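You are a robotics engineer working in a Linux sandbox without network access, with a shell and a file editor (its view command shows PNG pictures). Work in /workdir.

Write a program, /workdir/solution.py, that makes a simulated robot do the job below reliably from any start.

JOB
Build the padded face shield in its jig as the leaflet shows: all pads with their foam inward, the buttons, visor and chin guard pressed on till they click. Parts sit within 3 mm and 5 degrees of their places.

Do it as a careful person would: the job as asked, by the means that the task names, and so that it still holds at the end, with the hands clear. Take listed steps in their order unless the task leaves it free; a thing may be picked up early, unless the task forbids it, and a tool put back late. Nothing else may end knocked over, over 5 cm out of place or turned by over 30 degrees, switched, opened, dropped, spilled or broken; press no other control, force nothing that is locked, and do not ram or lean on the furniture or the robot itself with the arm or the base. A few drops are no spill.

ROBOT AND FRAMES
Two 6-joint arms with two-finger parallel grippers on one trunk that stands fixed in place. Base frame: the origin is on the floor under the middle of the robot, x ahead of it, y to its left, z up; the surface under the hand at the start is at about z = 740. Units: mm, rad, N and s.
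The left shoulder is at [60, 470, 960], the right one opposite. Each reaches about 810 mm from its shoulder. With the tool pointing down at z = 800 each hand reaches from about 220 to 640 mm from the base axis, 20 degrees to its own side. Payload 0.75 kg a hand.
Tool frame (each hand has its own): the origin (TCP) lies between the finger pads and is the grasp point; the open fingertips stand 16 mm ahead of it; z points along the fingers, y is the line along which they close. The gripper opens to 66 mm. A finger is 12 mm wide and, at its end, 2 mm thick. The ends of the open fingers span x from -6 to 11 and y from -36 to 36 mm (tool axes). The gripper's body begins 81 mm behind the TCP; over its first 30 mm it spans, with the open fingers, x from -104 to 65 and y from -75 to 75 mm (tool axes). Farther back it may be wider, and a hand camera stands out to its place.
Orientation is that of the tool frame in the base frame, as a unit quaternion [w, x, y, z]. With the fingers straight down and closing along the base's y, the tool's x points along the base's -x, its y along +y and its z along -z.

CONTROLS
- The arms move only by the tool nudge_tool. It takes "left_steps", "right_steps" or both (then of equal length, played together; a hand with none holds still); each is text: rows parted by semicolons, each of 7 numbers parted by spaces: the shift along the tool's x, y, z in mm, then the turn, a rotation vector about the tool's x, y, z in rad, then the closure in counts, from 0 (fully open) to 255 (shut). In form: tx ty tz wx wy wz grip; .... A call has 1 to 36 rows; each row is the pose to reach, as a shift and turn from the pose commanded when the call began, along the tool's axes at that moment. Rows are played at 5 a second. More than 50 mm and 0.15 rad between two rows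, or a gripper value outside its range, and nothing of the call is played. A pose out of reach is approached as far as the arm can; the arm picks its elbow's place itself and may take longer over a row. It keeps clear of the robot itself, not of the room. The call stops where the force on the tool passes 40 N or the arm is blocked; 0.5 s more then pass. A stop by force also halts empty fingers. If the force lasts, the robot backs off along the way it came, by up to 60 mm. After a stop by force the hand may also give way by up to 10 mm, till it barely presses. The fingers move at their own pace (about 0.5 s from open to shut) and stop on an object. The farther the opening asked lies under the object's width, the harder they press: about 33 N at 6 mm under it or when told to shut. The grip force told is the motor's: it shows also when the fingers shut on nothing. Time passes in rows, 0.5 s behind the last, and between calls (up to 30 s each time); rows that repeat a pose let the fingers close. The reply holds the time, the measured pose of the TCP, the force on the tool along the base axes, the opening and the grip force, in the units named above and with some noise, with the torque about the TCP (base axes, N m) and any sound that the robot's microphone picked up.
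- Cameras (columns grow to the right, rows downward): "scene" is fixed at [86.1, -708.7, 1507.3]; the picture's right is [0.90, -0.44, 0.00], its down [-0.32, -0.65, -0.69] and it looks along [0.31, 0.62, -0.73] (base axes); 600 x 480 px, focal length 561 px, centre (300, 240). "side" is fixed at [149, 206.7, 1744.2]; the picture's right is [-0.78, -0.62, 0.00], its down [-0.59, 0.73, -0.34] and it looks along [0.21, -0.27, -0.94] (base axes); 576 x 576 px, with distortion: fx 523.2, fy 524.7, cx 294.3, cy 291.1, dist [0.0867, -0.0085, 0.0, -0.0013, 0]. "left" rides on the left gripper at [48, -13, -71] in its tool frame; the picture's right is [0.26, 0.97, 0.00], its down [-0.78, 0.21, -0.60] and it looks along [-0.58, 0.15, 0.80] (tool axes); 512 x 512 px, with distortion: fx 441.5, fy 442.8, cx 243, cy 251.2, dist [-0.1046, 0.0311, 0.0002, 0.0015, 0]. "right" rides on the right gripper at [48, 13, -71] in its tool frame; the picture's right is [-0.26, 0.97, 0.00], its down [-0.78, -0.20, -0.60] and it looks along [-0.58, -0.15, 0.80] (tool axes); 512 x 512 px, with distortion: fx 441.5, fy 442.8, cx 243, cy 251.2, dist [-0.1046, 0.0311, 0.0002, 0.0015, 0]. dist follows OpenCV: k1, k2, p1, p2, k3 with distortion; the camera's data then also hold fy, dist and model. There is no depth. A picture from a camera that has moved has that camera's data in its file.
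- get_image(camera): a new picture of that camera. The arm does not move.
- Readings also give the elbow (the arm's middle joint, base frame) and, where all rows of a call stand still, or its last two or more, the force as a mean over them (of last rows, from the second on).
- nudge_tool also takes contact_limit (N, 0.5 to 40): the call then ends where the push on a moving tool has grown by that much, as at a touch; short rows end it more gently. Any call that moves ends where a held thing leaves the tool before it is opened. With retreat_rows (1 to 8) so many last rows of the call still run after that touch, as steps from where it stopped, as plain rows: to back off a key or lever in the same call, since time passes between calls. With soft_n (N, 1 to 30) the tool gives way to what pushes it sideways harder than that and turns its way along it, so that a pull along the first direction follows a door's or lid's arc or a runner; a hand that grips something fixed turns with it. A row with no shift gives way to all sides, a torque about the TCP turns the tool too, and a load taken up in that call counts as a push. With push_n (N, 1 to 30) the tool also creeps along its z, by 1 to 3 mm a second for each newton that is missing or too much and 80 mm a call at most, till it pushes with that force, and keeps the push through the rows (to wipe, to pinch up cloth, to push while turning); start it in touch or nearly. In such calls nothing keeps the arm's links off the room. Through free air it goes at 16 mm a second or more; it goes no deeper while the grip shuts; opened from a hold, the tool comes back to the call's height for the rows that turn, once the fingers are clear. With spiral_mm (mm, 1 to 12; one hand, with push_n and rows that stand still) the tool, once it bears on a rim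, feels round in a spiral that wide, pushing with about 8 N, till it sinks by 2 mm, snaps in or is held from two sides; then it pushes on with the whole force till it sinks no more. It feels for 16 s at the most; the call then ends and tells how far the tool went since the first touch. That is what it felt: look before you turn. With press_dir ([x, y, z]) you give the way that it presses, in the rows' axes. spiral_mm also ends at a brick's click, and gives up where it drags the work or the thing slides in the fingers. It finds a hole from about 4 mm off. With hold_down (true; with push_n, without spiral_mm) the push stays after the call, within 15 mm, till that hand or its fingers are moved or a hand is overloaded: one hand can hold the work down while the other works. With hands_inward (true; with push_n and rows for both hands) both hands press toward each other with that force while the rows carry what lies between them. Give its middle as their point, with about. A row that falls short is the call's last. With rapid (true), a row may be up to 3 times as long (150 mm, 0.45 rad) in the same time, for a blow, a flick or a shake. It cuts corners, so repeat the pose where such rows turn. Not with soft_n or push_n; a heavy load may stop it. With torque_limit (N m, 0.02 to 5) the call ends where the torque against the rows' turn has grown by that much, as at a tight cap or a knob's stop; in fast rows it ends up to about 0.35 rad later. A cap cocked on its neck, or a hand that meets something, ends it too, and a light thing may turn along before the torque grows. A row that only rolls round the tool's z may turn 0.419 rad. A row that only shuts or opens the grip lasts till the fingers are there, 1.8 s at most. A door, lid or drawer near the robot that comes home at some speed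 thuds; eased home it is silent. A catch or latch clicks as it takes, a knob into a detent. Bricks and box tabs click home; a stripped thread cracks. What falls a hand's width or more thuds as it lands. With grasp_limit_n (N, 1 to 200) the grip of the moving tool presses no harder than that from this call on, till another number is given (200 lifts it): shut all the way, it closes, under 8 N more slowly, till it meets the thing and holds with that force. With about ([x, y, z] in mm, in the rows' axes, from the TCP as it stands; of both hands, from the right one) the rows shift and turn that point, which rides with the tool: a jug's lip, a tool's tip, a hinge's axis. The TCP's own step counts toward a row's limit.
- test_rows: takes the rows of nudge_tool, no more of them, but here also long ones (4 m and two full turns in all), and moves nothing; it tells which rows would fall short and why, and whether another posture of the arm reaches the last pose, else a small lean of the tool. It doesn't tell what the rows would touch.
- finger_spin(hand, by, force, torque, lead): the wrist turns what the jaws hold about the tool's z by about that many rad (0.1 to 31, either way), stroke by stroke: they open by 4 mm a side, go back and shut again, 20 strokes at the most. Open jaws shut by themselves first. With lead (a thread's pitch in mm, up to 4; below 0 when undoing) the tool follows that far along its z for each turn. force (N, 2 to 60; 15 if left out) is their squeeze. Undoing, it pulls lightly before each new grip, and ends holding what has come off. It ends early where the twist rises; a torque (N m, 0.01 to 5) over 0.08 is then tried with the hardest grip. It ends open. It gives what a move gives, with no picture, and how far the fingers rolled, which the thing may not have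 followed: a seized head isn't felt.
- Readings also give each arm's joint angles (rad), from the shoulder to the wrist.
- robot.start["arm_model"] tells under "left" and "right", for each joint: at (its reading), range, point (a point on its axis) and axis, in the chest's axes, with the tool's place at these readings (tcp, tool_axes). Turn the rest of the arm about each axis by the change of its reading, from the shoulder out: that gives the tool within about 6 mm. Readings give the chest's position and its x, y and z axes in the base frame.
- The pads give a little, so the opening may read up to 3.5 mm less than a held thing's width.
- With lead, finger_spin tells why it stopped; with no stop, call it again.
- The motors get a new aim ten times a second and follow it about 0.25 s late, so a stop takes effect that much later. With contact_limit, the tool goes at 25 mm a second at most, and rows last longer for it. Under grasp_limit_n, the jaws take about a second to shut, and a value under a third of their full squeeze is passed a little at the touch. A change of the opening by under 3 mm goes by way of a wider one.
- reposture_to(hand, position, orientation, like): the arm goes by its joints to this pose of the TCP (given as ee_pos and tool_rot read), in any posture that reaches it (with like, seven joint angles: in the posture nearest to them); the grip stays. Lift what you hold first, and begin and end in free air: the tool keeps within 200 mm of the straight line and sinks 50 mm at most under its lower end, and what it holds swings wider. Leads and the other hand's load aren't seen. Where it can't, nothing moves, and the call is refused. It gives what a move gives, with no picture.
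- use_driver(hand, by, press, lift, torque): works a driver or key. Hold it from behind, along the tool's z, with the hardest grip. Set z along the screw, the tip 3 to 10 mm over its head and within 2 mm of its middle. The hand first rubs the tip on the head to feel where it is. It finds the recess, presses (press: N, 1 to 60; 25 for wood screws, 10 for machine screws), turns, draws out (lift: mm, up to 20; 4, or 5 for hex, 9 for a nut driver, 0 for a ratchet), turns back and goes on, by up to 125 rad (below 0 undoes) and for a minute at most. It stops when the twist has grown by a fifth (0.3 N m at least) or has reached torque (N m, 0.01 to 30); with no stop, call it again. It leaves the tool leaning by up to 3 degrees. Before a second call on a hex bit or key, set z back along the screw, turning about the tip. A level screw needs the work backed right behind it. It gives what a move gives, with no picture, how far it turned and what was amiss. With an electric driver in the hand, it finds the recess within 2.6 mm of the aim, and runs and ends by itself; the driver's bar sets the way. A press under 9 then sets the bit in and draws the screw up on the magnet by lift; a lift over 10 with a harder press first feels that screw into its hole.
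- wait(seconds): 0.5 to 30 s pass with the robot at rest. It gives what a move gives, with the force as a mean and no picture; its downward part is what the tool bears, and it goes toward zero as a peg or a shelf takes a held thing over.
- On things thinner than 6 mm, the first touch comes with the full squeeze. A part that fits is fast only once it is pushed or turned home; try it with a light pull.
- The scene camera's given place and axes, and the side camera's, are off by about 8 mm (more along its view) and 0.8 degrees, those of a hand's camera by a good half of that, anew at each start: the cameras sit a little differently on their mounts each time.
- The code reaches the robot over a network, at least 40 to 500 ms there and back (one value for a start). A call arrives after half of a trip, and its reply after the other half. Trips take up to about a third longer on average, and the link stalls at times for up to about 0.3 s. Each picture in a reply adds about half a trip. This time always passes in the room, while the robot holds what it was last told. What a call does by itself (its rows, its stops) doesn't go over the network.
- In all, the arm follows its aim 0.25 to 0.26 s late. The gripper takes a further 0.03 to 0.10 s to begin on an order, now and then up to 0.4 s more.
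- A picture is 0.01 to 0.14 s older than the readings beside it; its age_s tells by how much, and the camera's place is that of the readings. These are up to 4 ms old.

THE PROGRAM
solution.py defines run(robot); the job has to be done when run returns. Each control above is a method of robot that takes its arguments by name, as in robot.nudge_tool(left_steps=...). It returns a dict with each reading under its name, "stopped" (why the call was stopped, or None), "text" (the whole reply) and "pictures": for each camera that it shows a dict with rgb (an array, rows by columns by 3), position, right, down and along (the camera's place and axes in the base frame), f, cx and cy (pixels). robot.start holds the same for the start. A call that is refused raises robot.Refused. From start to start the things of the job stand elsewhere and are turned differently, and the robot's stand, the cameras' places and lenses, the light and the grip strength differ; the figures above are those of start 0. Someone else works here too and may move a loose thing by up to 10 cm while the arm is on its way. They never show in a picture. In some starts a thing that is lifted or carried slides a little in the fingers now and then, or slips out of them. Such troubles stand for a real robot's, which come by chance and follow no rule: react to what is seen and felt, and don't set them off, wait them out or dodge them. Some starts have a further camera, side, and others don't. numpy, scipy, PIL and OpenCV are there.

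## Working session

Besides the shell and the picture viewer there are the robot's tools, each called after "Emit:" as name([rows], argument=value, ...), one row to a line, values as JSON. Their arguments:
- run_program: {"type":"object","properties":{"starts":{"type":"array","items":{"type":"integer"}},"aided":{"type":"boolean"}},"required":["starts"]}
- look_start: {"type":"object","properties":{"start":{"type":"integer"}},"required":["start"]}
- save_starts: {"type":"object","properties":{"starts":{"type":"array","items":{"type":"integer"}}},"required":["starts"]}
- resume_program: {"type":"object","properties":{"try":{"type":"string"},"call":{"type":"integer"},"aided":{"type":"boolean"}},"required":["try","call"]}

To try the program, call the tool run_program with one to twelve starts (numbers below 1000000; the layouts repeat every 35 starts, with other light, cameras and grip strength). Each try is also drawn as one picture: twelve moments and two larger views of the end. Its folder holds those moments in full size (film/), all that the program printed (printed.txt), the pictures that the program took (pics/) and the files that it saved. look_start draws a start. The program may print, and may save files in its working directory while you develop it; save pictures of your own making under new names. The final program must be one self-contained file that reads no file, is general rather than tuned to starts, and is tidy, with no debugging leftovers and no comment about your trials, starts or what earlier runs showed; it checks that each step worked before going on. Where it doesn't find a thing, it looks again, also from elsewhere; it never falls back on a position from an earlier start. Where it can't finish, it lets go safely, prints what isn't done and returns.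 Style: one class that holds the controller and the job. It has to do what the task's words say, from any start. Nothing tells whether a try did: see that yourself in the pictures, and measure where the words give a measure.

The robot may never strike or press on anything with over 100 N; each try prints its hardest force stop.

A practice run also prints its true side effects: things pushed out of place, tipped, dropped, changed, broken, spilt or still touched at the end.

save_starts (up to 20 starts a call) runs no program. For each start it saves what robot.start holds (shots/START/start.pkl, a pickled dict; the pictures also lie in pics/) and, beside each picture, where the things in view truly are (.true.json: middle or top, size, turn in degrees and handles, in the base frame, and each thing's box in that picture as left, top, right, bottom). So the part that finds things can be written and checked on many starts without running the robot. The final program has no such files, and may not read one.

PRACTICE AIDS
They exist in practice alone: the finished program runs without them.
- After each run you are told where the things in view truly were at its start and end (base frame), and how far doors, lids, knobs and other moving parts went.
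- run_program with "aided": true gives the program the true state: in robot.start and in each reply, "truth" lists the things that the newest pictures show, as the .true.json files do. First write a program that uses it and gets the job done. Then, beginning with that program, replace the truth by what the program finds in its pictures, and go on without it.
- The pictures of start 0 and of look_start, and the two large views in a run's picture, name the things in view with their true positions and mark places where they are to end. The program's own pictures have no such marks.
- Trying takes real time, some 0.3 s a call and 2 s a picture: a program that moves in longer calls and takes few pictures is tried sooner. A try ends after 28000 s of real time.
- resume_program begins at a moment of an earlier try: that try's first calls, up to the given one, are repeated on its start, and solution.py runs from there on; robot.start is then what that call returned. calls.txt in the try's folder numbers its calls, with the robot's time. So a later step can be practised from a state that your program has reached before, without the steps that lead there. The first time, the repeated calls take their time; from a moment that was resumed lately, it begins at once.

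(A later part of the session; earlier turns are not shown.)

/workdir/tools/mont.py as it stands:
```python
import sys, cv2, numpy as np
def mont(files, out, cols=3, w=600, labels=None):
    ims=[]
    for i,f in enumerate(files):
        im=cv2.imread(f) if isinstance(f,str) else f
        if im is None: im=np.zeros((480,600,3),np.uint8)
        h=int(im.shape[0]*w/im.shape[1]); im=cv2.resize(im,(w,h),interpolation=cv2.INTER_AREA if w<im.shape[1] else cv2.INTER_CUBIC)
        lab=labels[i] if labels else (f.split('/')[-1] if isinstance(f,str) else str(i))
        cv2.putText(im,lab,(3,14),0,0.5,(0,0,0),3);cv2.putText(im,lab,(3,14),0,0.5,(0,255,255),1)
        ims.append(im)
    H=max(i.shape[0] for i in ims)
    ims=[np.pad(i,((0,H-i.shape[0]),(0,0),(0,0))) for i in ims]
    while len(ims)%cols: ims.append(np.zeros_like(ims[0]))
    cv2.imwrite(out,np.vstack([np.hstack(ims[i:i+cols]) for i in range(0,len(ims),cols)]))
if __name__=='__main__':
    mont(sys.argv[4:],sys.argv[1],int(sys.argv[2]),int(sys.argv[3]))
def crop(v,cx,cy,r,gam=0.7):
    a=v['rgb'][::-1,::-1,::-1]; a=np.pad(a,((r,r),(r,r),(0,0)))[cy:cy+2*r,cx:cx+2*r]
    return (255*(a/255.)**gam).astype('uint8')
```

```bash
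cd /workdir; cat src/c_parts.py src/d_arm.py
```

```text
# ---------------------------------------------------------------- the jig and the parts

PLATE = 8.0                       # thickness of the jig's plate
RADIUS = 96.4                     # of the frame's channel and the chin guard
PIN, BEND, BROW = np.array([(-68.0, 72.0), (33.9, 72.0), (76.0, 30.0)])
DIAGONAL = (BEND + BROW) / 2
STRAP_BACK = -37.9


def jig_solid():
    def guide(x, y, yaw):
        profile = ((0, 0), (0, 3.2), (2.8, 7.4), (8.7, 7.4), (8.7, 0))
        points = [(a, b, z) for a, z in profile for b in (-6.9, 6.9)]
        return carry(flat(x, y, PLATE, yaw), points)

    support = block((-115.4, 21.15, PLATE), (-99.7, 28.85, PLATE + 7.8), 1.3)
    return solid(2.0, lowest_edge=3.0, plate=[block((-122.5, -110, 0), (122.5, 110, PLATE), 1.5)],
                 red=[guide(103.7, 0, 0)]
                 + mirrored([guide(-37.5, 74.5, np.pi / 2), guide(-77.9, 72, np.pi), support]))


def nubs(middle, way, top):
    """The two stops on a band between which a pad sits."""
    return [bar(middle + side * 7.9 * unit(way), middle + side * 11.8 * unit(way), 3.3, top - 1,
                top + 2.8) for side in (-1, 1)]


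def frame_solid():
    def strut(start, angle):
        return bar(start, (4 + 94.4 * np.cos(angle), 94.4 * np.sin(angle)), 3.6, 0, 8.1)

    half = [bar((-54.4, 72), BEND, 3.3, 0, 16), bar(PIN, (-52.4, 72), 3.3, 0, 7.8),
            bar(BEND, BROW, 3.3, 0, 16), *nubs(DIAGONAL, BROW - BEND, 16),
            *nubs(np.array([4.0, 72.0]), BEND - PIN, 16), strut(BEND, 1.177), strut(BROW, 0.394),
            lathe(PIN, ((6.5, 0), (7.3, 0.8), (7.3, 7), (6.5, 7.8))),
            lathe(PIN, ((2.8, 3), (2.8, 25.6), (1.6, 26.8)), 12),
            carry(flat(4, 0, 0, 1.221), block((RADIUS - 3.6, 1.35, 0), (RADIUS + 3.7, 4.2, 11.2)))]
    channel = [piece for radii, top in (((-3.6, -2.6), 17.3), ((2.4, 3.5), 13.4), ((-3, 3), 3))
               for piece in arc(np.add(radii, RADIUS), (0, top), 1.221, 10, 4)]
    brow = [bar(BROW * (1, -1), BROW, 3.3, 0, 16), *nubs(BROW * (1, 0), BROW * (0, 1), 16)]
    return solid(2.0, blue=mirrored(half) + brow + channel)


def strap_solid():
    ring, bend = np.array([0.0, 72.0]), np.array([STRAP_BACK, 33.0])
    half = [bar(ring + 5 * unit(bend - ring), bend, 3.2, 0, 11.8), lathe(ring, ((7.3, 0), (7.3, 12)))]
    back = [bar(bend * (1, -1), bend, 3.2, 0, 11.8), *nubs(bend * (1, 0), ring, 11.8)]
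    return solid(1.5, green=mirrored(half) + back)


def pad_solid(half_length, paint):
    """The clip's middle is the origin; the foam is on the +y side."""
    clip = [block((-6.8, -3.9, 15.5), (6.8, 3.9, 17.6), 0.45),
            *mirrored([block((-6.8, 1.9, 4), (6.8, 3.9, 16))])]
    foam = [block((-half_length, 3.9, 0), (half_length, 14, 17), 2.05)]
    return solid(1.0, white=clip, **{paint: foam})


def button_solid():
    return solid(1.0, red=[lathe((0, 0), ((8.5, 0), (8.5, 12), (7.7, 12.8)), 40)])


def visor_solid():
    def wall(bottom, top):
        return arc((95.4, 96.6), (bottom, top), 1.222, 30, -RADIUS)

    return solid(3.0, glass=wall(-0.6, 159.2), rim=wall(159.2, 160.8))


def guard_solid():
    return solid(1.5, orange=arc((RADIUS - 3.86, RADIUS + 3.86), (0, 14.9), 0.733, 6, -RADIUS))


def grips(spots, height, lowest):
    """Ways to hold a part. Spots: x, y, the yaw of the fingers' plane, the width, the opening.

    The fingers lean about their closing line, pass through the spot at this height and end just
    above the lowest level.
    """
    rows = np.array([(*spot, flip, lean) for spot in spots for flip in (0, np.pi)
                     for lean in np.radians(np.arange(-49, 50, 7))])
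    x, y, yaw, width, opening, flip, lean = rows.T
    beyond = (height - lowest - 5 * np.abs(np.sin(lean))) / np.cos(lean)
    tools = flat(x, y, height, yaw + flip) @ turn(1, np.pi + lean) @ shift(-3, 0, beyond - 16)
    return Record(tools=tools, width=width, opening=opening, lean=lean)


def on_arc(angles, radius, width, opening):
    return [(radius * np.cos(a) - RADIUS, radius * np.sin(a), a + np.pi / 2, width, opening)
            for a in angles]


def both_sides(spots):
    return spots + [(x, -y, -yaw, *rest) for x, y, yaw, *rest in spots]


def pad_kind(half_length, paint, count):
    spots = [(0, 5, 0, 18, 30), (0, 9.5, np.pi / 2, 2 * half_length, 2 * half_length + 12)]
    return Record(solid=pad_solid(half_length, paint), paint=paint, count=count,
                  grips=grips(spots, 11, 4), keys=[(-7, 0, 3), (7, 0, 3)])


def part_kinds():
    """For each kind: its model, how it may be held, and the points that have to meet their places."""
    frame_spots = both_sides([(x, 72, 0, 3.3, 18) for x in (-16, 4, 20)]
                             + [(*DIAGONAL, -np.pi / 4, 3.3, 14)]) + [(76, 0, np.pi / 2, 3.3, 14)]
    strap_spots = both_sides([(-20, 51.4, 0.8, 3.2, 18), (STRAP_BACK, 0, np.pi / 2, 3.2, 18)])[:3]
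    return {
        "jig": Record(solid=jig_solid(), paint="plate", count=1),
        "frame": Record(solid=frame_solid(), paint="blue", count=1, grips=grips(frame_spots, 10, 3),
                        keys=[(104, 0, 0), (-68, 72, 0), (-68, -72, 0)]),
        "strap": Record(solid=strap_solid(), paint="green", count=1, grips=grips(strap_spots, 8, 2),
                        keys=[(0, 72, 0), (0, -72, 0), (STRAP_BACK, 0, 0)]),
        "button": Record(solid=button_solid(), paint="red", count=2,
                         grips=grips([(0, 0, 0, 17, 30)], 8, 2.5), keys=[(0, 0, 0)]),
        "wide pad": pad_kind(18, "black", 4),
        "temple pad": pad_kind(12, "yellow", 2),
        "visor": Record(solid=visor_solid(), paint="glass", count=1,
                        grips=grips(on_arc(np.linspace(-0.9, 0.9, 7), 96, 1.5, 22), 148, 138),
                        keys=[(0, 0, 0), (-63, 90, 0), (-63, -90, 0)]),
        "chin guard": Record(solid=guard_solid(), paint="orange", count=1,
                             grips=grips(on_arc(np.linspace(-0.61, 0.61, 6), 95.7, 7.7, 22), 9, 2.5),
                             keys=[(0, 0, 0), (-25, 64, 0), (-25, -64, 0)])}


# ---------------------------------------------------------------- the arms

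UPPER_ARM, FOREARM, HAND = np.array([60.0, 0.0, 300.0]), 300.0, 200.0
FULL_REACH = 601.0                # of the wrist from the shoulder
FINGERTIPS = shift(3, 0, 13)      # where the fingers bear on a part, in the tool frame
CLOSURES = ((0, 10, 19, 35, 50, 66), (255, 220, 180, 120, 60, 0))   # opening against counts
OPEN, SHUT = 66.0, 0.0
STIFFNESS = np.array([200, 330, 300, 30, 45, 15]) * 1000.0          # N mm per rad

# What the filter holds for an arm, and how far each entry may be off.
OFFSETS, SAG, BASE, FLANGE, DRIFT, MOUNT = (slice(a, b) for a, b in itertools.pairwise(
    (0, 6, 9, 15, 21, 27, 33)))
DRIFT_SPREAD = np.repeat((0.7, 0.004), 3)
ARM_SPREAD = np.r_[[0.04] * 6, [0.012] * 3, np.repeat((3, 0.006, 1.5, 0.01), 3), DRIFT_SPREAD,
                   np.repeat((4.5, 0.006), 3)]


def shoulder(side):
    """Side is -1 for the left arm and 1 for the right."""
    return np.array([60.0, -470.0 * side, 960.0])


def forward(side, joints):
    """The poses of the forearm (at the wrist) and of the tool."""
    waist, lift, elbow, roll, pitch, spin = np.moveaxis(joints, -1, 0)
    forearm = (pose(shoulder(side)) @ turn(2, side * waist) @ turn(1, lift) @ pose(UPPER_ARM)
               @ turn(1, elbow) @ shift(0, 0, FOREARM))
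    wrist = turn(2, side * roll) @ turn(1, pitch) @ turn(2, side * spin)
    return forearm, forearm @ wrist @ shift(0, 0, HAND)


def wrist_from_shoulder(side, tools):
    return tools[..., :3, 3] - HAND * tools[..., :3, 2] - shoulder(side)


def backward(side, tools):
    """The joints for tool poses; one out of reach is approached as far as it can be."""
    wrist = wrist_from_shoulder(side, tools)
    far, upper = np.clip(norm(wrist), 60, FULL_REACH), norm(UPPER_ARM)
    crook = np.arctan2(UPPER_ARM[0], UPPER_ARM[2])
    waist = np.arctan2(wrist[..., 1], wrist[..., 0])
    lift = (np.arctan2(norm(wrist[..., :2]), wrist[..., 2]) - crook
            - np.arccos((upper ** 2 + far ** 2 - FOREARM ** 2) / (2 * upper * far)))
    elbow = crook + np.arccos((far ** 2 - upper ** 2 - FOREARM ** 2) / (2 * upper * FOREARM))
    rest = inverse(turn(2, waist) @ turn(1, lift + elbow)) @ tools
    return np.stack([side * waist, lift, elbow, side * np.arctan2(rest[..., 1, 2], rest[..., 0, 2]),
                     tilt(rest), side * np.arctan2(rest[..., 2, 1], -rest[..., 2, 0])], -1)


def levers(joints):
    """How hard the arm's own weight turns each joint."""
    lift, elbow, pitch = joints[..., 1], joints[..., 2], joints[..., 4]
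    hand = np.sin(lift + elbow + pitch)
    fore = np.sin(lift + elbow) + 0.4 * hand
    return np.stack([np.sin(lift + 0.2) + 0.7 * fore, fore, hand], -1) @ np.eye(6)[[1, 2, 4]]


def joint_errors(errors, joints):
    """How far the true joints lie from their readings: offsets, and sag under the arm's weight."""
    return errors[..., OFFSETS] + errors[..., SAG] @ np.eye(6)[[1, 2, 4]] * levers(joints)


def droop(joints):
    """How far each joint would rest from its aim if it had no friction."""
    return (np.array([0, -8, 0, 0, 2, 0]) + levers(joints) * (0, 22, -3, 0, 4, 0)) / 1000


def stiction(joints):
    """How far short of that friction lets each joint stop."""
    return (np.array([1.5, 8, 3, 2, 3, 2]) + abs(levers(joints)) * (0, 6.5, 0, 0, 0, 0)) / 1000


def strain(side, tools, joints):
    """How awkward each posture is; infinite where the arm should not go."""
    far = norm(wrist_from_shoulder(side, tools))
    waist, lift, elbow, roll, pitch, spin = np.moveaxis(joints, -1, 0)
    allowed = ((far < 598) & (abs(waist) < 1.9) & (lift > -1.5) & (lift < 1.17) & (elbow < 2.7)
               & (abs(roll) < 1.6) & (pitch > 0.3) & (pitch < 2.1) & (abs(spin) < 2.92))
    cost = ((np.maximum(far - 560, 0) / 32) ** 2 + (np.maximum(0.8 - pitch, 0) / 0.4) ** 2
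            + (roll / 1.5) ** 2 + (np.maximum(abs(spin) - 2.6, 0) / 0.3) ** 2)
    return np.where(allowed, cost, np.inf)


def finger_pieces(opening, margin=0.0):
    """The two fingers, each a wedge."""
    sections = ((16, (-1.85 - margin, 8.15 + margin), (0, 1.6 + margin / 2)),
                (-60, (-28.1 - margin, 23.6 + margin), (7, 33.85 + margin)))
    return mirrored([np.array([(x, opening / 2 + y, z) for z, xs, ys in sections
                               for x in xs for y in ys])])


@functools.lru_cache(maxsize=None)
def fingers_solid(opening):
    return solid(1.5, finger=finger_pieces(opening))


@functools.lru_cache(maxsize=None)
def finger_shapes(opening):
    return [convex(piece) for piece in finger_pieces(opening, 1.5)]


HAND_SHAPES = [convex(block(*corners)) for corners in (
    ((-104, -35, -111), (65, 35, -81)), ((-35, -75, -111), (40, 75, -62)),
    ((38, -28, -81), (60, 28, -62)), ((-60, -50, -230), (45, 50, -111)))]
FOREARM_SHAPE = convex(block((-35, -45, -FOREARM), (35, 45, 20)))
HAND_CLOUD = np.vstack([hull_edges(shape.corners, 20)[:, 0]
                        for shape in HAND_SHAPES + finger_shapes(OPEN)])
FOREARM_CLOUD = hull_edges(FOREARM_SHAPE.corners, 25)[:, 0]
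```

```bash
cd /workdir; cat src/e_vision.py
```

```text
# ---------------------------------------------------------------- fitting models to pictures

def tones(rgb):
    """Two colour ratios and the brightness, as logarithms: light and shade change them little."""
    red, green, blue = np.moveaxis(np.log(rgb + 12), -1, 0)
    return np.stack([red - green, blue - green, 0.3 * green], -1)


TONES = tones(np.array(list(COLOURS.values()), float))
BLOOM = 0.3                       # pixels by which a whole outline may look too wide or too narrow


def read_view(picture):
    rgb = picture["rgb"].astype("f4")
    return Record(rgb=rgb, tones=tones(cv2.GaussianBlur(rgb, (0, 0), 1.2)),
                  size=np.array(rgb.shape[1::-1]), centre=np.array([picture["cx"], picture["cy"]]),
                  focal=np.array([picture["f"], picture.get("fy", picture["f"])]),
                  lens=np.array(picture.get("dist", [0] * 5), float))


def pixels(view, xy):
    """Where rays (x, y, 1) of the camera fall in its picture."""
    x, y = xy[..., 0], xy[..., 1]
    k1, k2, p1, p2, k3 = view.lens
    square = np.minimum(x * x + y * y, 1.5)
    gain = 1 + square * (k1 + square * (k2 + square * k3))
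    return view.centre + view.focal * np.stack(
        [x * gain + 2 * p1 * x * y + p2 * (square + 2 * x * x),
         y * gain + 2 * p2 * x * y + p1 * (square + 2 * y * y)], -1)


def project(view, points, border=4):
    """The rays to points of the camera's frame, and which of them lie in the picture."""
    xy = points[..., :2] / np.maximum(points[..., 2:], 1)
    spots = pixels(view, xy)
    return xy, (points[..., 2] > 15) & ((spots > border) & (spots < view.size - 1 - border)).all(-1)


def rays(xy):
    return np.concatenate([xy, np.ones(xy.shape[:-1] + (1,))], -1)


def sample(image, spots):
    return cv2.remap(image, spots.astype("f4"), None, cv2.INTER_LINEAR,
                     borderMode=cv2.BORDER_REPLICATE)


def outline(view, body, place, others):
    """Points where the body should show against another paint.

    With each come its outward normal in the picture, the step in tone that is expected there, and
    how many pixels it moves along the normal for each entry of a small twist of the body.
    """
    facing = np.einsum("nik,nk->ni", body.faces, body.points - inverse(place)[:3, 3])
    index = np.flatnonzero(facing[:, 0] * facing[:, 1] < 0)
    points = carry(place, body.points[index])
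    xy, inside = project(view, points)
    index, points, xy = index[inside], points[inside], xy[inside]
    planes = np.cross(points, body.ways[index] @ place[:3, :3].T)
    planes *= np.sign(dot(planes, body.faces[index].sum(1) @ place[:3, :3].T))[:, None]
    normals, far, own = unit(planes[:, :2]), points[:, 2], body.edge_paints[index]
    beside = np.vstack([xy + normals * step / view.focal[0] for step in (2, -1, 0.3)])
    depth, paint, owner = (a.reshape(3, -1) for a in cast([(body, place)] + others, rays(beside)))
    steps = TONES[own] - TONES[paint[0]]
    keep = (((depth[0] > far - 1.5) | (owner[0] == 0)) & (paint[1] == own) & (owner[1] == 0)
            & (paint[2] == paint[0]) & (depth[2] > far - 3) & (norm(steps) > 0.12))
    pull = np.c_[normals, -dot(normals, xy)] * (view.focal[0] / far[:, None]) @ place[:3, :3]
    slopes = np.c_[pull, np.cross(body.points[index], pull)]
    return Record(xy=xy[keep], normals=normals[keep], slopes=slopes[keep],
                  steps=steps[keep] / dot(steps, steps)[keep, None])


def slide(view, line, reach):
    """The shift in the picture, up to the reach, at which the outline fits best."""
    some = slice(None, None, max(1, len(line.xy) // 200))
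    spots, normals = pixels(view, line.xy[some]), line.normals[some]
    span = 2.0 * np.arange(-(reach // 2), reach // 2 + 1)
    shifts = grid(span, span).reshape(-1, 2)
    inner, outer = (sample(view.tones, (spots + side * normals)[:, None] + shifts)
                    for side in (-2.5, 2.5))
    score = np.clip(dot(inner - outer, line.steps[some, None]), -0.3, 0.8).mean(0)
    return shifts[np.argmax(score * (1 - 0.15 * (norm(shifts) / reach) ** 2))]


def find_edges(view, line, reach):
    """How many pixels outside each point of the outline the edge lies, and whether there is one."""
    span = np.arange(-reach - 3, reach + 3.01, 0.5)
    across = line.xy[:, None] + line.normals[:, None] * span[:, None] / view.focal[0]
    profiles = sample(view.rgb, pixels(view, across))
    level = dot(tones(profiles), line.steps[:, None])
    drops, span = level[:, 4:-8] - level[:, 8:-4], span[6:-6]
    best = np.argmax(np.minimum(drops, 1.2) * (1 - 0.4 * (span / (reach + 1)) ** 2), 1)
    rows = np.arange(len(best))
    window = profiles[rows[:, None], best[:, None] + np.arange(13)]
    inner, outer = window[:, :3].mean(1), window[:, -3:].mean(1)
    shading = (9 * np.eye(3) + 0.09 * inner[:, :, None] * inner[:, None]
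               + 0.003 * outer[:, :, None] * outer[:, None])
    weights = np.linalg.solve(shading, (outer - inner)[..., None])[..., 0]
    contrast = dot(weights, outer - inner) + 1e-9
    blend = dot(window[:, 2:-2] - inner[:, None], weights[:, None]) / contrast[:, None]
    offsets = span[best] + 0.5 * (0.5 - np.clip(blend, -0.1, 1.1)).sum(1)
    return offsets, (drops[rows, best] > 0.2) & (contrast > 30)


def fit(view, body, expected, spread, others):
    """Fits a body to the picture's edges, from its expected pose and that pose's covariance.

    Gives the twist found, what the edges tell about it, and the share of the outline that was seen;
    None where too little of the body is in view.
    """
    line = outline(view, body, expected, others)
    if len(line.xy) < 12:
        return None
    trust, found = np.linalg.inv(spread + np.diag(np.repeat((1e-4, 1e-8), 3))), np.zeros(6)
    doubt = np.sqrt(np.percentile(dot(line.slopes @ spread, line.slopes), 90))
    reaches = [r for r in (16, 10, 6) if r < 4 * doubt] + [4, 3, 2]
    if doubt > 2.5:
        moved = line.normals @ slide(view, line, min(3.5 * doubt, 80))
        found = np.linalg.solve(trust + line.slopes.T @ line.slopes / 9, line.slopes.T @ moved / 9)
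    for reach in reaches:
        if found.any():
            line = outline(view, body, expected @ twist(found), others)
        if len(line.xy) < 12:
            return None
        offsets, seen = find_edges(view, line, reach)
        misfit = offsets
        for width in (reach / 2, reach / 3, max(reach / 5, 0.6)):
            weights = seen / (1 + (misfit / width) ** 2) / max(0.7, reach / 4) ** 2
            common = weights / (weights.sum() + BLOOM ** -2)
            weighted = weights[:, None] * (line.slopes - common @ line.slopes)
            told = weighted.T @ line.slopes
            change = np.linalg.solve(told + trust, weighted.T @ offsets - trust @ found)
            misfit = offsets - line.slopes @ change
            misfit -= common @ misfit
        found = untwist(twist(found) @ twist(change))
    close = seen & (abs(misfit) < 1.2)
    return Record(twist=found, told=told, pull=(told + trust) @ found, share=close.mean(),
                  count=close.sum(), surprise=found @ trust @ found, line=line)
```

```bash
cd /workdir; cat src/g_class.py
```

```text
# ---------------------------------------------------------------- the controller and the job

ON_TABLE = (0.15, 0.002)          # how far a resting part may be off in height and in tilt
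MODEL_ERROR = np.diag(np.repeat((0.12, 0.0012), 3) ** 2)
SUBSETS = np.array(list(itertools.product((False, True), repeat=6)))
UPWARD = shift(0, 0, 1) - np.eye(4)


def raised(place, height):
    return place + np.multiply.outer(height, UPWARD)


def planar(distance, angle):
    """The spread of a resting part that may be off by this distance and angle."""
    return np.array([distance, distance, ON_TABLE[0], ON_TABLE[1], ON_TABLE[1], angle])


class ShieldBuilder:
    """Finds the parts, and fits them one after the other as the leaflet shows."""

    def __init__(self, robot):
        self.robot, self.kinds = robot, part_kinds()
        self.state, self.spread = np.zeros(0), np.zeros((0, 0))
        self.things, self.clutter = [], np.zeros((0, 3))
        self.arms = [self.new_arm("left", -1), self.new_arm("right", 1)]

    # ------------------------------------------------------------ what is known

    def new_slot(self, spread):
        """Makes room in the filter for entries with these standard deviations."""
        slot = slice(len(self.state), len(self.state) + len(spread))
        self.state = np.pad(self.state, (0, len(spread)))
        self.spread = np.pad(self.spread, (0, len(spread)))
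        self.spread[slot, slot] = np.diag(np.square(spread))
        return slot

    def new_arm(self, name, side):
        start = self.robot.start
        joints, picture = np.delete(start[f"{name}_joint angles"], 2), start["pictures"][name]
        u, _, v = np.linalg.svd(np.transpose([picture[axis] for axis in ("right", "down", "along")]))
        camera = inverse(forward(side, joints)[1]) @ pose(picture["position"], u @ v)
        return Record(name=name, side=side, slot=self.new_slot(ARM_SPREAD), camera=camera,
                      joints=joints, aim=joints - droop(joints), aim_known=False, slack=np.zeros(6),
                      opening=OPEN, gap=start[f"{name}_finger_gap"], load=None, force=np.zeros(3))

    def new_thing(self, name, place, spread):
        thing = Record(name=name, kind=self.kinds[name], solid=self.kinds[name].solid, place=place,
                       holder=None, base=None, fitted=False, slot=self.new_slot(spread))
        self.things.append(thing)
        return thing

    def links(self, arm, joints=None, state=None):
        """The true poses of the forearm and of the tool at these joint readings."""
        joints = arm.joints if joints is None else joints
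        errors = (self.state if state is None else state)[..., arm.slot]
        forearm, tool = forward(arm.side, joints + joint_errors(errors, joints))
        base = pose(shoulder(arm.side)) @ twist(errors[..., BASE]) @ pose(-shoulder(arm.side))
        return base @ forearm, base @ tool @ twist(errors[..., FLANGE] + errors[..., DRIFT])

    def tool(self, arm, joints=None, state=None):
        return self.links(arm, joints, state)[1]

    def eye(self, arm, joints=None, state=None):
        errors = (self.state if state is None else state)[..., arm.slot]
        return self.tool(arm, joints, state) @ arm.camera @ twist(errors[..., MOUNT])

    def postures(self, arm, tools):
        """The joint readings that put the tool truly at these poses, and their strain."""
        errors = self.state[arm.slot]
        base = pose(shoulder(arm.side)) @ twist(errors[BASE]) @ pose(-shoulder(arm.side))
        bare = inverse(base) @ tools @ inverse(twist(errors[FLANGE] + errors[DRIFT]))
        true = backward(arm.side, bare)
        joints = true - joint_errors(errors, true - joint_errors(errors, true))
        return joints, strain(arm.side, bare, true)

    def where(self, thing, state=None):
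        own = thing.place @ twist((self.state if state is None else state)[..., thing.slot])
        if thing.holder:
            return self.tool(thing.holder, state=state) @ own
        return self.where(thing.base, state) @ own if thing.base else own

    def anchor(self, thing, place, holder=None, base=None):
        """Forgets what was known of a thing's pose, and puts it in a hand, on a base or by itself."""
        thing.place, thing.holder, thing.base = place, holder, base
        self.state[thing.slot] = self.spread[thing.slot] = self.spread[:, thing.slot] = 0
        for arm in self.arms:
            if arm is holder or arm.load is thing:
                arm.load = thing if arm is holder else None

    def loosen(self, thing, spread, about=np.eye(4)):
        """Allows for a move of the thing, along and about the axes of a pose in its own frame."""
        moves = adjoint(about) * spread
        self.spread[thing.slot, thing.slot] += moves @ moves.T

    def note(self, reply):
        """Takes in the readings. What was learnt of a hand's drift fades as its arm moves."""
        for arm in self.arms:
            joints = np.delete(reply[f"{arm.name}_joint angles"], 2)
            kept = np.exp(-norm(joints - arm.joints) / 0.5)
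            drift = np.arange(len(self.state))[arm.slot][DRIFT]
            self.state[drift] *= kept
            self.spread[drift] *= kept
            self.spread[:, drift] *= kept
            self.spread[drift, drift] += (1 - kept ** 2) * DRIFT_SPREAD ** 2
            arm.joints, arm.gap = joints, reply[f"{arm.name}_finger_gap"]
            arm.force = np.array(reply[f"{arm.name}_contact_force"])
        return reply

    # ------------------------------------------------------------ looking

    def bodies(self, arm, without=None):
        """All that this hand's camera may see, as solids with their poses in its frame."""
        bodies = [(fingers_solid(round(a.gap * 2) / 2), self.tool(a)) for a in self.arms]
        bodies += [(thing.solid, self.where(thing)) for thing in self.things if thing is not without]
        to_eye = inverse(self.eye(arm))
        return [(body, to_eye @ place) for body, place in bodies]

    def measure(self, arm, view, body, world_pose, others, least_share=0.5):
        """Fits a body whose pose is a function of the filter's state, and learns from a good fit."""
        nudge = 1e-5
        states = self.state + nudge * np.eye(len(self.state) + 1, len(self.state), -1)
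        seen = inverse(self.eye(arm, state=states)) @ world_pose(states)
        slopes = untwist(inverse(seen[0]) @ seen[1:]).T / nudge
        shared = self.spread @ slopes.T
        found = fit(view, body, seen[0], slopes @ shared, others)
        if found:
            found.good = found.share > least_share and found.count >= 12 and found.surprise < 40
        if found and found.good:
            soften = np.linalg.inv(np.eye(6) + found.told @ MODEL_ERROR)
            told, pull = soften @ found.told, soften @ found.pull
            gain = shared @ np.linalg.inv(np.eye(6) + told @ slopes @ shared)
            self.state += gain @ pull
            self.spread -= gain @ told @ shared.T
            self.spread = (self.spread + self.spread.T) / 2
        return found

    def track(self, arm, view, thing):
        return self.measure(arm, view, thing.solid, lambda state: self.where(thing, state),
                            self.bodies(arm, without=thing))

    def snap(self, arm):
        return read_view(self.robot.get_image(camera=arm.name)["pictures"][arm.name])

    def look(self, arm, things):
        """Takes a picture and tracks these things in it, in turn. Gives those that were seen."""
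        arm.view = self.snap(arm)
        fits = [self.track(arm, arm.view, thing) for thing in things]
        return [thing for thing, found in zip(things, fits) if found and found.good]

    def find_mount(self, arm, view):
        """Learns from the open fingers how the camera sits on the hand."""
        found = self.measure(arm, view, fingers_solid(OPEN), lambda s: self.tool(arm, state=s), [])
        return bool(found and found.good)

    # ------------------------------------------------------------ moving

    def play(self, arm, aims, pace=1.0):
        """Leads the arm's aim through these joint angles. Gives the last reply."""
        path = [arm.aim]
        for aim in aims:
            tools = forward(arm.side, np.linspace(path[-1], aim, 21))[1]
            steps = 20 * untwist(inverse(tools[:-1]) @ tools[1:])
            rows = max(norm(steps[:, :3]).max() / 44, norm(steps[:, 3:]).max() / 0.13) / pace
            path += list(np.linspace(path[-1], aim, int(rows) + 2)[1:])
        closure = round(np.interp(arm.opening, *CLOSURES))
        for first in range(0, len(path) - 1, 18):
            tools = forward(arm.side, np.array(path[first:first + 19]))[1]
            rows = ";".join(" ".join(f"{value:.5f}" for value in row) + f" {closure}"
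                            for row in untwist(inverse(tools[0]) @ tools[1:]))
            reply = self.note(self.robot.nudge_tool(**{f"{arm.name}_steps": rows}))
            for aim in path[first + 1:first + 19]:
                arm.slack = np.clip(arm.slack + aim - arm.aim, -stiction(aim), stiction(aim))
                arm.aim = aim
            if reply["stopped"] or "out of reach" in reply["text"]:
                arm.aim, arm.aim_known = arm.joints, False
                break
        return reply

    def reset_aim(self, arm):
        """Gives the arm an absolute pose, so that its aim is known again. Needs free air."""
        tool = forward(arm.side, arm.aim)[1]
        self.note(self.robot.reposture_to(
            hand=arm.name, position=tool[:3, 3].tolist(), like=np.insert(arm.aim, 2, 0).tolist(),
            orientation=np.roll(Rotation.from_matrix(tool[:3, :3]).as_quat(), 1).tolist()))
        arm.aim_known = True

    def fingers(self, arm, opening):
        arm.opening = opening
        return self.play(arm, [arm.aim] * 3)

    def step(self, arm, change, pace=0.4):
        """Turns the joints by this much, after taking up the slack that friction leaves in each."""
        slack = np.where(change != 0, np.sign(change) * stiction(arm.aim) - arm.slack, 0)
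        return self.play(arm, [arm.aim + change + slack], pace)

    def correction(self, arm, goal, keys):
        """The turns of the joints that bring the keys (points of the tool) nearest to the goal.

        A joint that is moved lands a little off, the more so if it has to turn back, so only those
        are moved that are worth it. Gives the turns, and the size of the error that there is now.
        """
        joints = self.postures(arm, goal)[0]
        tools = self.tool(arm, np.vstack([joints + 1e-4 * np.eye(6), arm.joints]))
        errors = (carry(tools, keys) - carry(goal, keys)) * (1, 1, 0.25) / np.sqrt(len(keys))
        errors = np.c_[errors.reshape(7, -1), 20 * untwist(inverse(goal) @ tools)[:, 3:]]
        slopes, off = errors[:6].T / 1e-4, arm.joints - joints
        changes = -(np.linalg.pinv(slopes * SUBSETS[:, None], 1e-6) @ (slopes @ off)) * SUBSETS
        slack = np.sign(changes) * stiction(arm.aim) - arm.slack
        scatter = SUBSETS * (0.0008 + 0.15 * abs(slack)) * norm(slopes.T)
        costs = (norm((off + changes) @ slopes.T) ** 2 + norm(scatter) ** 2
                 + (10 * norm(changes + off * SUBSETS)) ** 2)
        return changes[np.argmin(costs)], norm(errors[6])

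    def settle(self, arm, goal, keys, tolerance=0.45, rounds=8):
        """Brings the tool to the goal in free air. Gives the error that is left."""
        for done in range(rounds + 1):
            change, error = self.correction(arm, goal, keys)
            if error < tolerance or not change.any() or done == rounds:
                return error
            self.step(arm, change * (0.7 if error < 1.5 else 0.9 if error < 4 else 1))

    # ------------------------------------------------------------ keeping clear

    def obstacles(self, arm, without=()):
        """Points on everything that this arm must not touch."""
        other = self.arms[arm is self.arms[0]]
        forearm, tool = self.links(other)
        clouds = [carry(self.where(thing), thing.solid.cloud) for thing in self.things
                  if thing.holder is not arm and not any(thing is t for t in without)]
        return np.vstack([self.clutter, carry(tool, HAND_CLOUD), carry(forearm, FOREARM_CLOUD),
                          *clouds])

    def room(self, arm, joints, opening, cloud):
        """For each posture, the free room round the fingers and round the rest of the arm."""
        forearm, tool = self.links(arm, joints)
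        fingers = [distance_to(shape, tool, cloud) for shape in finger_shapes(round(opening))]
        bulk = [distance_to(FOREARM_SHAPE, forearm, cloud)]
        for shape in HAND_SHAPES:
            bulk += [distance_to(shape, tool, cloud),
                     carry(tool, shape.corners)[..., 2].min(1) - TABLE - PLATE / 2]
        return np.min(fingers, 0), np.min(bulk, 0)

    def path_room(self, arm, joints, cloud):
        """The free room round the arm and its load at each posture."""
        tool = self.tool(arm, joints)
        rooms = [*self.room(arm, joints, arm.gap, cloud), carry(tool, [(3, 0, 16)])[:, 0, 2] - TABLE]
        if arm.load:
            places = tool @ inverse(self.tool(arm)) @ self.where(arm.load)
            hull = arm.load.solid.hull
            rooms += [distance_to(hull, places, cloud),
                      carry(places, hull.corners)[..., 2].min(1) - TABLE]
        return np.min(rooms, 0)

    def travel(self, arm, goal):
        """Takes the tool to a pose, rising on the way as far as is needed to stay clear."""
        cloud, here, end = self.obstacles(arm), self.tool(arm), self.postures(arm, goal)[0]
        wanted = min(20, *self.path_room(arm, np.array([arm.joints, end]), cloud) - 1)
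        lowest, routes = min(here[2, 3], goal[2, 3]), []
        for level in lowest + np.array([0, 30, 60, 100, 150, 200, 260, 330]):
            tops = [raised(p, max(level - p[2, 3], 0)) for p in (here, goal)]
            stops = [arm.joints, *self.postures(arm, np.array(tops))[0], end]
            path = np.vstack([np.linspace(a, b, int(abs(b - a).max() / 0.04) + 2)
                              for a, b in itertools.pairwise(stops)])
            routes.append((self.path_room(arm, path, cloud).min(), stops))
            if routes[-1][0] >= wanted:
                break
        room, stops = max(routes, key=lambda route: route[0])
        if room < min(wanted, 4):
            raise RuntimeError(f"the {arm.name} arm has no free way")
        stops = [b for a, b in itertools.pairwise(stops) if abs(b - a).max() > 0.003]
        aims = [b - droop(b) + np.clip(b - a, -stiction(b), stiction(b))
                for a, b in itertools.pairwise([arm.joints] + stops)]
        if aims:
            self.play(arm, aims, pace=0.7 if arm.load else 1.0)
```

```bash
cd /workdir; cat tools/dev.py tools/env2.py tools/x3.py; cat tools/geo.py
```

```text
import pickle,time
np.set_printoptions(linewidth=220,suppress=True,precision=2)
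NAMES={'shield frame':('frame',90,(-14.45,0)),'back strap':('strap',90,(16,0)),'strap button':('button',0,(0,0)),'wide pad':('wide pad',180,(0,-5)),'temple pad':('temple pad',180,(0,-5)),'shield visor':('visor',90,(31.7,0)),'chin guard':('chin guard',90,(11.5,0))}
def from_truth(t):
    n,a,(x,y)=NAMES[t['name']]; c=t['centre']
    return n,flat(c[0],c[1],c[2]-t['size'][2]/2,np.radians(t['yaw']+a))@shift(x,y,0)
def show(P): 
    return '(%.1f %.1f %.1f | %.1f %.1f yaw %.1f)'%(*P[:3,3],*np.degrees([np.arcsin(P[2,1]),-np.arcsin(P[2,0]),heading(P)]))
class Tap:
    """robot wrapper that logs"""
    def __init__(s,r): s.r=r; s.start=r.start; s.Refused=r.Refused; s.log=[]; s.n=0; s.truth={}
    def __getattr__(s,k):
        f=getattr(s.r,k)
        def g(**kw):
            o=f(**kw); s.n+=1; s.last=o
            s.log.append((k,kw,{a:b for a,b in o.items() if a!='pictures'}))
            extra=[l for l in o['text'].split('\n') if not l.startswith(('left','right','time_s','chest'))]
            if k!='get_image' and (o['stopped'] or extra): print('   #%d'%s.n,k,o['stopped'],extra)
            return o
        return g
class Dev(ShieldBuilder):
    verbose=1
    def __init__(s,robot):
        super().__init__(Tap(robot)); s.steps=[]; s.np=0; s.marks=[]; s.pics=[]
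    def seed(s):
        for t in s.robot.start['truth']:
            if t['name'] in NAMES:
                n,P=from_truth(t); P[2,3]=TABLE; s.new_thing(n,P,planar(2,0.03))
    def snap(s,arm):
        s.flush(); pic=s.robot.get_image(camera=arm.name)['pictures'][arm.name]; s.np+=1
        s.cur=read_view(pic); s.marks=[]; s.curname='o%03d_%s'%(s.np,arm.name[0])
        s.pics.append(dict(pic={k:v for k,v in pic.items() if k!='rgb'},jpg=cv2.imencode('.png',pic['rgb'])[1] if s.keep else None,hand=arm.name,joints=[a.joints for a in s.arms],gaps=[a.gap for a in s.arms],n=s.robot.n))
        print(' pic',s.curname,'#%d'%s.robot.n,show(s.tool(arm)),'gap',arm.gap)
        return s.cur
    keep=False; cur=None
    def flush(s):
        if s.cur is None: return
        im=cv2.resize((255*(s.cur.rgb/255)**0.75).astype(np.uint8)[...,::-1],None,fx=2,fy=2,interpolation=cv2.INTER_CUBIC)
        for f in s.marks:
            for u in pixels(s.cur,f.line.xy): cv2.circle(im,tuple(((u+0.5)*2-0.5).round().astype(int).tolist()),1,(255,0,255) if f.good else (255,255,0),-1)
        cv2.imwrite(s.curname+'.jpg',im[::-1,::-1],[cv2.IMWRITE_JPEG_QUALITY,88]); s.cur=None
    def measure(s,arm,view,body,wp,others,**kw):
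        f=super().measure(arm,view,body,wp,others,**kw)
        name=next((k for k,v in s.kinds.items() if v.solid is body),'fingers')
        if f:
            s.marks.append(f)
            if s.verbose: print('    ',name,'ok ' if f.good else 'BAD','share %.2f n %d surprise %.1f'%(f.share,f.count,f.surprise),f.twist[:3],np.degrees(f.twist[3:]))
        return f
    def step(s,arm,change,**kw):
        q=arm.joints; a0=arm.aim; o=super().step(arm,change,**kw)
        s.steps.append((arm.name,q,change,arm.aim,arm.joints,kw.get('learn',True),a0))
        if s.verbose>1: print('      step want',(change*1000).round(1),'miss',((arm.joints-q-change)*1000).round(1),'F',arm.force)
        return o
    def settle(s,arm,goal,keys,**kw):
        n=s.robot.n; e=super().settle(arm,goal,keys,**kw)
        if s.verbose: print('   settle %d calls, left %.2f'%(s.robot.n-n,e),(carry(s.tool(arm),keys)-carry(goal,keys)).mean(0))
        return e
    def save(s):
        s.flush(); pickle.dump(dict(log=s.robot.log,steps=s.steps,pics=s.pics,state=s.state),open('log.pkl','wb'))
    def view_pose(s,arm,target,dist,yaw,pitch):
        T=turn(2,yaw)@turn(1,np.pi+pitch); C=T@arm.camera
        T[:3,3]=np.array(target)-C[:3,3]-C[:3,2]*dist; return T
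import sys,glob,pickle,time; sys.path.insert(0,'/workdir/tools')
for _f in sorted(glob.glob('/workdir/src/[a-y]*.py'))+['/workdir/tools/dev.py']: exec(compile(open(_f).read(),_f,'exec'))
from mont import mont
def load(run,st=''): return pickle.load(open(sorted(glob.glob(f'/workdir/runs/{run:03d}_*{st}'))[0]+'/log.pkl','rb'))
def jac(side,q):
    T=forward(side,q+1e-5*np.eye(7,6,-1))[1]; d=untwist(inverse(T[0])@T[1:])/1e-5; R=T[0,:3,:3]
    return np.c_[d[:,:3]@R.T/1000,d[:,3:]@R.T]
def plot(series,title='',w=500,h=380,line=False):
    """series: list of (x,y[,colour list])"""
    im=np.full((h,w,3),255,np.uint8); X=np.concatenate([s[0] for s in series]); Y=np.concatenate([s[1] for s in series])
    def ticks(a,b):
        st=10**np.floor(np.log10((b-a)/4+1e-12)); st*=[1,2,2,5,5,5,5,10,10,10][int((b-a)/4/st)-1]; return np.arange(np.ceil(a/st),b/st)*st
    x0,x1,y0,y1=X.min(),X.max()+1e-9,Y.min(),Y.max()+1e-9
    P=lambda x,y:(int(40+(x-x0)/(x1-x0)*(w-50)),int(h-20-(y-y0)/(y1-y0)*(h-40)))
    for t in ticks(x0,x1): cv2.line(im,P(t,y0),P(t,y1),(220,220,220)); cv2.putText(im,'%g'%round(t,6),(P(t,y0)[0]-8,h-5),0,0.4,(0,0,0))
    for t in ticks(y0,y1): cv2.line(im,P(x0,t),P(x1,t),(220,220,220)); cv2.putText(im,'%g'%round(t,6),(0,P(x0,t)[1]+4),0,0.4,(0,0,0))
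    C=[(200,0,0),(0,0,220),(0,150,0),(0,0,0),(200,0,200),(0,160,200)]
    for k,s in enumerate(series):
        pts=[P(x,y) for x,y in zip(s[0],s[1])]
        for i,p in enumerate(pts):
            c=C[k%6] if len(s)<3 else cv2.applyColorMap(np.uint8([[255*(s[2][i]-min(s[2]))/(max(s[2])-min(s[2])+1e-9)]]),cv2.COLORMAP_JET)[0,0].tolist()
            cv2.circle(im,p,2,c,-1)
            if line and i: cv2.line(im,pts[i-1],p,c)
    cv2.putText(im,title,(45,14),0,0.5,(0,0,0)); return im
def sheet(ims,cols,out='/workdir/v/a.png'):
    ims=list(ims)
    while len(ims)%cols: ims.append(ims[0]*0)
    cv2.imwrite(out,np.vstack([np.hstack(ims[i:i+cols]) for i in range(0,len(ims),cols)]))
def run(robot):
    b=Dev(robot); R=[]
    try:
        rng=np.random.default_rng(int(robot.start['left_ee_pos'][0]*10))
        for a in b.arms: b.reset_aim(a)
        for A,B in (b.arms,b.arms[::-1]):
          b.travel(B,flat(300,-450*B.side,1050)@turn(1,np.pi))
          for q0 in ([0.83,0.5,1.1,0.3,1.3,0.3],[0.83,0.8,0.6,-0.5,1.2,1.3],[0.8,0.2,1.7,0.5,0.8,-1.3]):
            q0=np.array(q0); b.play(A,[q0])
            for i in range(70):
                q=A.joints; band=np.array([4,20,8,8,10,7])/1000
                u=np.where(rng.random(6)<0.3,np.sign(q0-q+rng.normal(0,.02,6))*(0.5*band+rng.random(6)*(0.5*band+0.012)),rng.normal(0,0.25,6)*band)
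                a0=A.aim; aim=q-droop(q)+u; b.play(A,[aim]); R.append((A.name,q,a0,aim,A.joints))
    finally: b.save(); pickle.dump(R,open('R.pkl','wb'))
import numpy as np, cv2, pickle, json, glob
def Kd(c):
    return np.array([[c['f'],0,c['cx']],[0,c.get('fy',c['f']),c['cy']],[0,0,1.]]), np.array(c.get('dist',[0,0,0,0,0]),float)
def Rc(c):
    R=np.array([c['right'],c['down'],c['along']],float).T
    u,s,v=np.linalg.svd(R); return u@v
def proj(c,P):
    K,d=Kd(c); P=(np.atleast_2d(P)-np.array(c['position']))@Rc(c)
    return cv2.projectPoints(P.reshape(-1,1,3),np.zeros(3),np.zeros(3),K,d)[0].reshape(-1,2)
def rays(c,uv):
    K,d=Kd(c); n=cv2.undistortPoints(np.array(uv,float).reshape(-1,1,2),K,d).reshape(-1,2)
    return np.c_[n,np.ones(len(n))]@Rc(c).T
def back(c,uv,z):
    r=rays(c,uv); p=np.array(c['position']); return p+r*((z-p[2])/r[:,2])[:,None]
def ortho(c,x0,x1,y0,y1,z,res):
    xs=np.arange(x1,x0,-res); ys=np.arange(y1,y0,-res)
    X,Y=np.meshgrid(xs,ys,indexing='ij')
    uv=proj(c,np.c_[X.ravel(),Y.ravel(),np.full(X.size,z)]).reshape(*X.shape,2).astype(np.float32)
    return cv2.remap(c['rgb'],uv[...,0],uv[...,1],cv2.INTER_CUBIC)
def start(i): return pickle.load(open(f'/workdir/shots/{i}/start.pkl','rb'))
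def truth(i):
    T={}
    for f in glob.glob(f'/workdir/shots/{i}/pics/*.true.json'):
        for t in json.load(open(f))['things']: T[(t['name'],tuple(t['centre']))]=t
    return list(T.values())
def views(run,st=''):
    L=pickle.load(open(sorted(glob.glob(f'/workdir/runs/{run:03d}_*{st}'))[0]+'/log.pkl','rb')); V=[]; last=None
    for o in L:
        if 'time_s' in o: last=o
        for h,c in o['pictures'].items(): V.append(dict(c,hand=h,tag=o.get('tag'),read=last,truth=o.get('truth')))
    return V
```

```bash
cd /workdir; cat tools/x1.py tools/x2.py; ls runs v start0 start0/pics old; ls runs/010*; cat shots/2/pics/000_scene.true.json | head -c 3000
```

```text
def run(robot):
    b=Dev(robot); b.verbose=1
    try:
        L,R=b.arms
        for a in b.arms:
            b.find_mount(a,read_view(robot.start['pictures'][a.name])); print(b.state[a.slot][MOUNT])
            q=a.joints; b.reset_aim(a); print('reset',(a.joints-q)*1000,(a.joints-a.aim)*1000)
        b.seed(); jig=b.new_thing('jig',flat(460,29,TABLE),planar(4,0.01))
        b.travel(R,flat(300,-450,1050)@turn(1,np.pi))
        for d,yaw,p in ((300,-0.6,0),(220,-1.4,0),(220,0.2,0.2),(260,-0.8,-0.3),(180,-0.6,0.2)):
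            T=b.view_pose(L,(460,29,748),d,yaw,p); print(b.postures(L,T))
            if b.postures(L,T)[1]<9: b.travel(L,T); b.look(L,[jig]+b.things[:-1])
        print(b.state[L.slot],show(b.where(jig)))
        rng=np.random.default_rng(0); keys=np.array([[3,0,13.]])
        for P,yaw,lean in (((390,100),-0.8,0.),((530,40),0,-0.55),((460,100),np.pi/2,0.3),((340,40),2,0)):
            T=flat(*P,800,yaw)@turn(1,np.pi+lean); print(b.postures(L,T)); 
            if b.postures(L,T)[1]>9: continue
            b.travel(L,raised(T,40)); print('arrive',show(inverse(raised(T,40))@b.tool(L)))  ;b.settle(L,T,keys); 
            for k in range(3): b.settle(L,shift(*rng.normal(0,1,2),0)@T,keys)
            for dz in (-2,-4,-6,-8,-10): b.settle(L,raised(T,dz),keys,rounds=1)
    finally: b.save()
def run(robot):
    b=Dev(robot); R=[]
    try:
        L=b.arms[0]; b.reset_aim(L); b.travel(b.arms[1],flat(300,-450,1050)@turn(1,np.pi))
        q0=np.array([0.83,0.8,1.1,0.3,1.1,0.3]); b.play(L,[q0])
        def raw(aims,tag):
            T=forward(L.side,np.vstack([L.aim]+list(aims)))[1]
            rows=";".join(" ".join(f"{v:.6f}" for v in row)+" 0" for row in untwist(inverse(T[0])@T[1:]))
            o=b.note(b.robot.nudge_tool(left_steps=rows)); L.aim=aims[-1]; R.append((tag,L.aim,L.joints,o['time_s']))
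        rng=np.random.default_rng(0); band=np.array([2,18,3,2,4,2])/1000
        raw([q0-band*[0,1,0,0,0,0]],'pre')
        for j,sts in ((0,(0.3,0.7,1.5,3,8)),(5,(1,3,10,30)),(4,(1,2.5))):
            for st in sts:
                for i in range(16): raw([L.aim+np.eye(6)[j]*st/1000*(1 if i<8 or st<2 else -1)],'j%d_%g'%(j,st))
    finally: b.save(); pickle.dump(R,open('R.pkl','wb'))
old:
src0

runs:
002_start1
004_start0
005_start0
006_start2
007_start2
008_start0
008_start1
009_start2
010_start2
010_start5
011_start2
012_start2
013_start2
014_start2
014_start5

start0:
pics

start0/pics:
000_left.json
000_left.png
000_right.json
000_right.png
000_scene.json
000_scene.png
000_side.json
000_side.png

v:
a.png
frame.pkl
jig.pkl
runs/010_start2:
R.pkl
calls.txt
film
film.png
log.pkl
pics
printed.txt
solution.py

runs/010_start5:
R.pkl
calls.txt
film
film.png
log.pkl
pics
printed.txt
solution.py
{"time_s": 0.0, "things": [{"name": "shield frame", "centre": [361.0, 318.0, 753.0], "size": [191.0, 179.0, 27.0], "yaw": -173.0, "tilt": 0, "foot_top_z": [740.0, 767.0], "box": [365, 111, 458, 190]}, {"name": "back strap", "centre": [602.0, 263.0, 747.0], "size": [159.0, 47.0, 15.0], "yaw": -157.0, "tilt": 0, "foot_top_z": [740.0, 755.0], "box": [411, 228, 480, 277]}, {"name": "wide pad", "centre": [393.0, -267.0, 749.0], "size": [36.0, 18.0, 18.0], "yaw": 103.0, "tilt": 0, "foot_top_z": [740.0, 757.0], "box": [162, 267, 180, 284]}, {"name": "wide pad", "centre": [546.0, -312.0, 749.0], "size": [36.0, 18.0, 18.0], "yaw": -154.0, "tilt": 0, "foot_top_z": [740.0, 757.0], "box": [169, 342, 188, 358]}, {"name": "wide pad", "centre": [434.0, -364.0, 749.0], "size": [36.0, 18.0, 18.0], "yaw": 175.0, "tilt": 0, "foot_top_z": [740.0, 757.0], "box": [124, 303, 138, 322]}, {"name": "wide pad",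 "centre": [320.0, -200.0, 749.0], "size": [36.0, 18.0, 18.0], "yaw": 105.0, "tilt": 0, "foot_top_z": [740.0, 757.0], "box": [180, 226, 197, 241]}, {"name": "temple pad", "centre": [416.0, -134.0, 749.0], "size": [24.0, 18.0, 18.0], "yaw": -134.0, "tilt": 0, "foot_top_z": [740.0, 757.0], "box": [230, 249, 243, 261]}, {"name": "temple pad", "centre": [352.0, -360.0, 749.0], "size": [24.0, 18.0, 18.0], "yaw": 53.0, "tilt": 0, "foot_top_z": [740.0, 757.0], "box": [110, 271, 125, 284]}, {"name": "strap button", "centre": [250.0, -16.0, 746.0], "size": [17.0, 17.0, 13.0], "yaw": 155.0, "tilt": 0, "foot_top_z": [740.0, 753.0], "box": [249, 170, 257, 179]}, {"name": "strap button", "centre": [466.0, -140.0, 746.0], "size": [17.0, 17.0, 13.0], "yaw": 55.0, "tilt": 0, "foot_top_z": [740.0, 753.0], "box": [239, 272, 248, 282]}, {"name": "shield visor", "centre": [668.0, -247.0, 820.0], "size": [182.0, 64.0, 160.0], "yaw": -83.0, "tilt": 0, "foot_top_z": [740.0, 900.0], "handles": [[699.0, -243.0, 885.0]], "box": [162, 325, 271, 421]}, {"name": "chin guard", "centre": [630.0, -50.0, 747.0], "size": [134.0, 31.0, 15.0], "yaw": -117.0, "tilt": 0, "foot_top_z": [740.0, 755.0], "box": [288, 317, 358, 336]}, {"name": "clip packet", "centre": [410.0, -530.0, 751.0], "size": [56.0, 40.0, 22.0], "yaw": -95.0, "tilt": 0, "foot_top_z": [740.0, 762.0], "box": [21, 325, 59, 359]}, {"name": "ear saver bundle", "centre": [320.0, -580.0, 750.0], "size": [120.0, 24.0, 21.0], "yaw": -86.0, "tilt": 0, "foot_top_z": [740.0, 761.0], "box": [0, 291, 37, 321]}, {"name": "pad packet", "centre": [510.0, -590.0, 751.0], "size": [80.0, 48.0, 22.0], "yaw": -95.0, "tilt": 0, "foot_top_z": [740.0, 762.0], "box": [0, 384, 48, 430]}]}
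```

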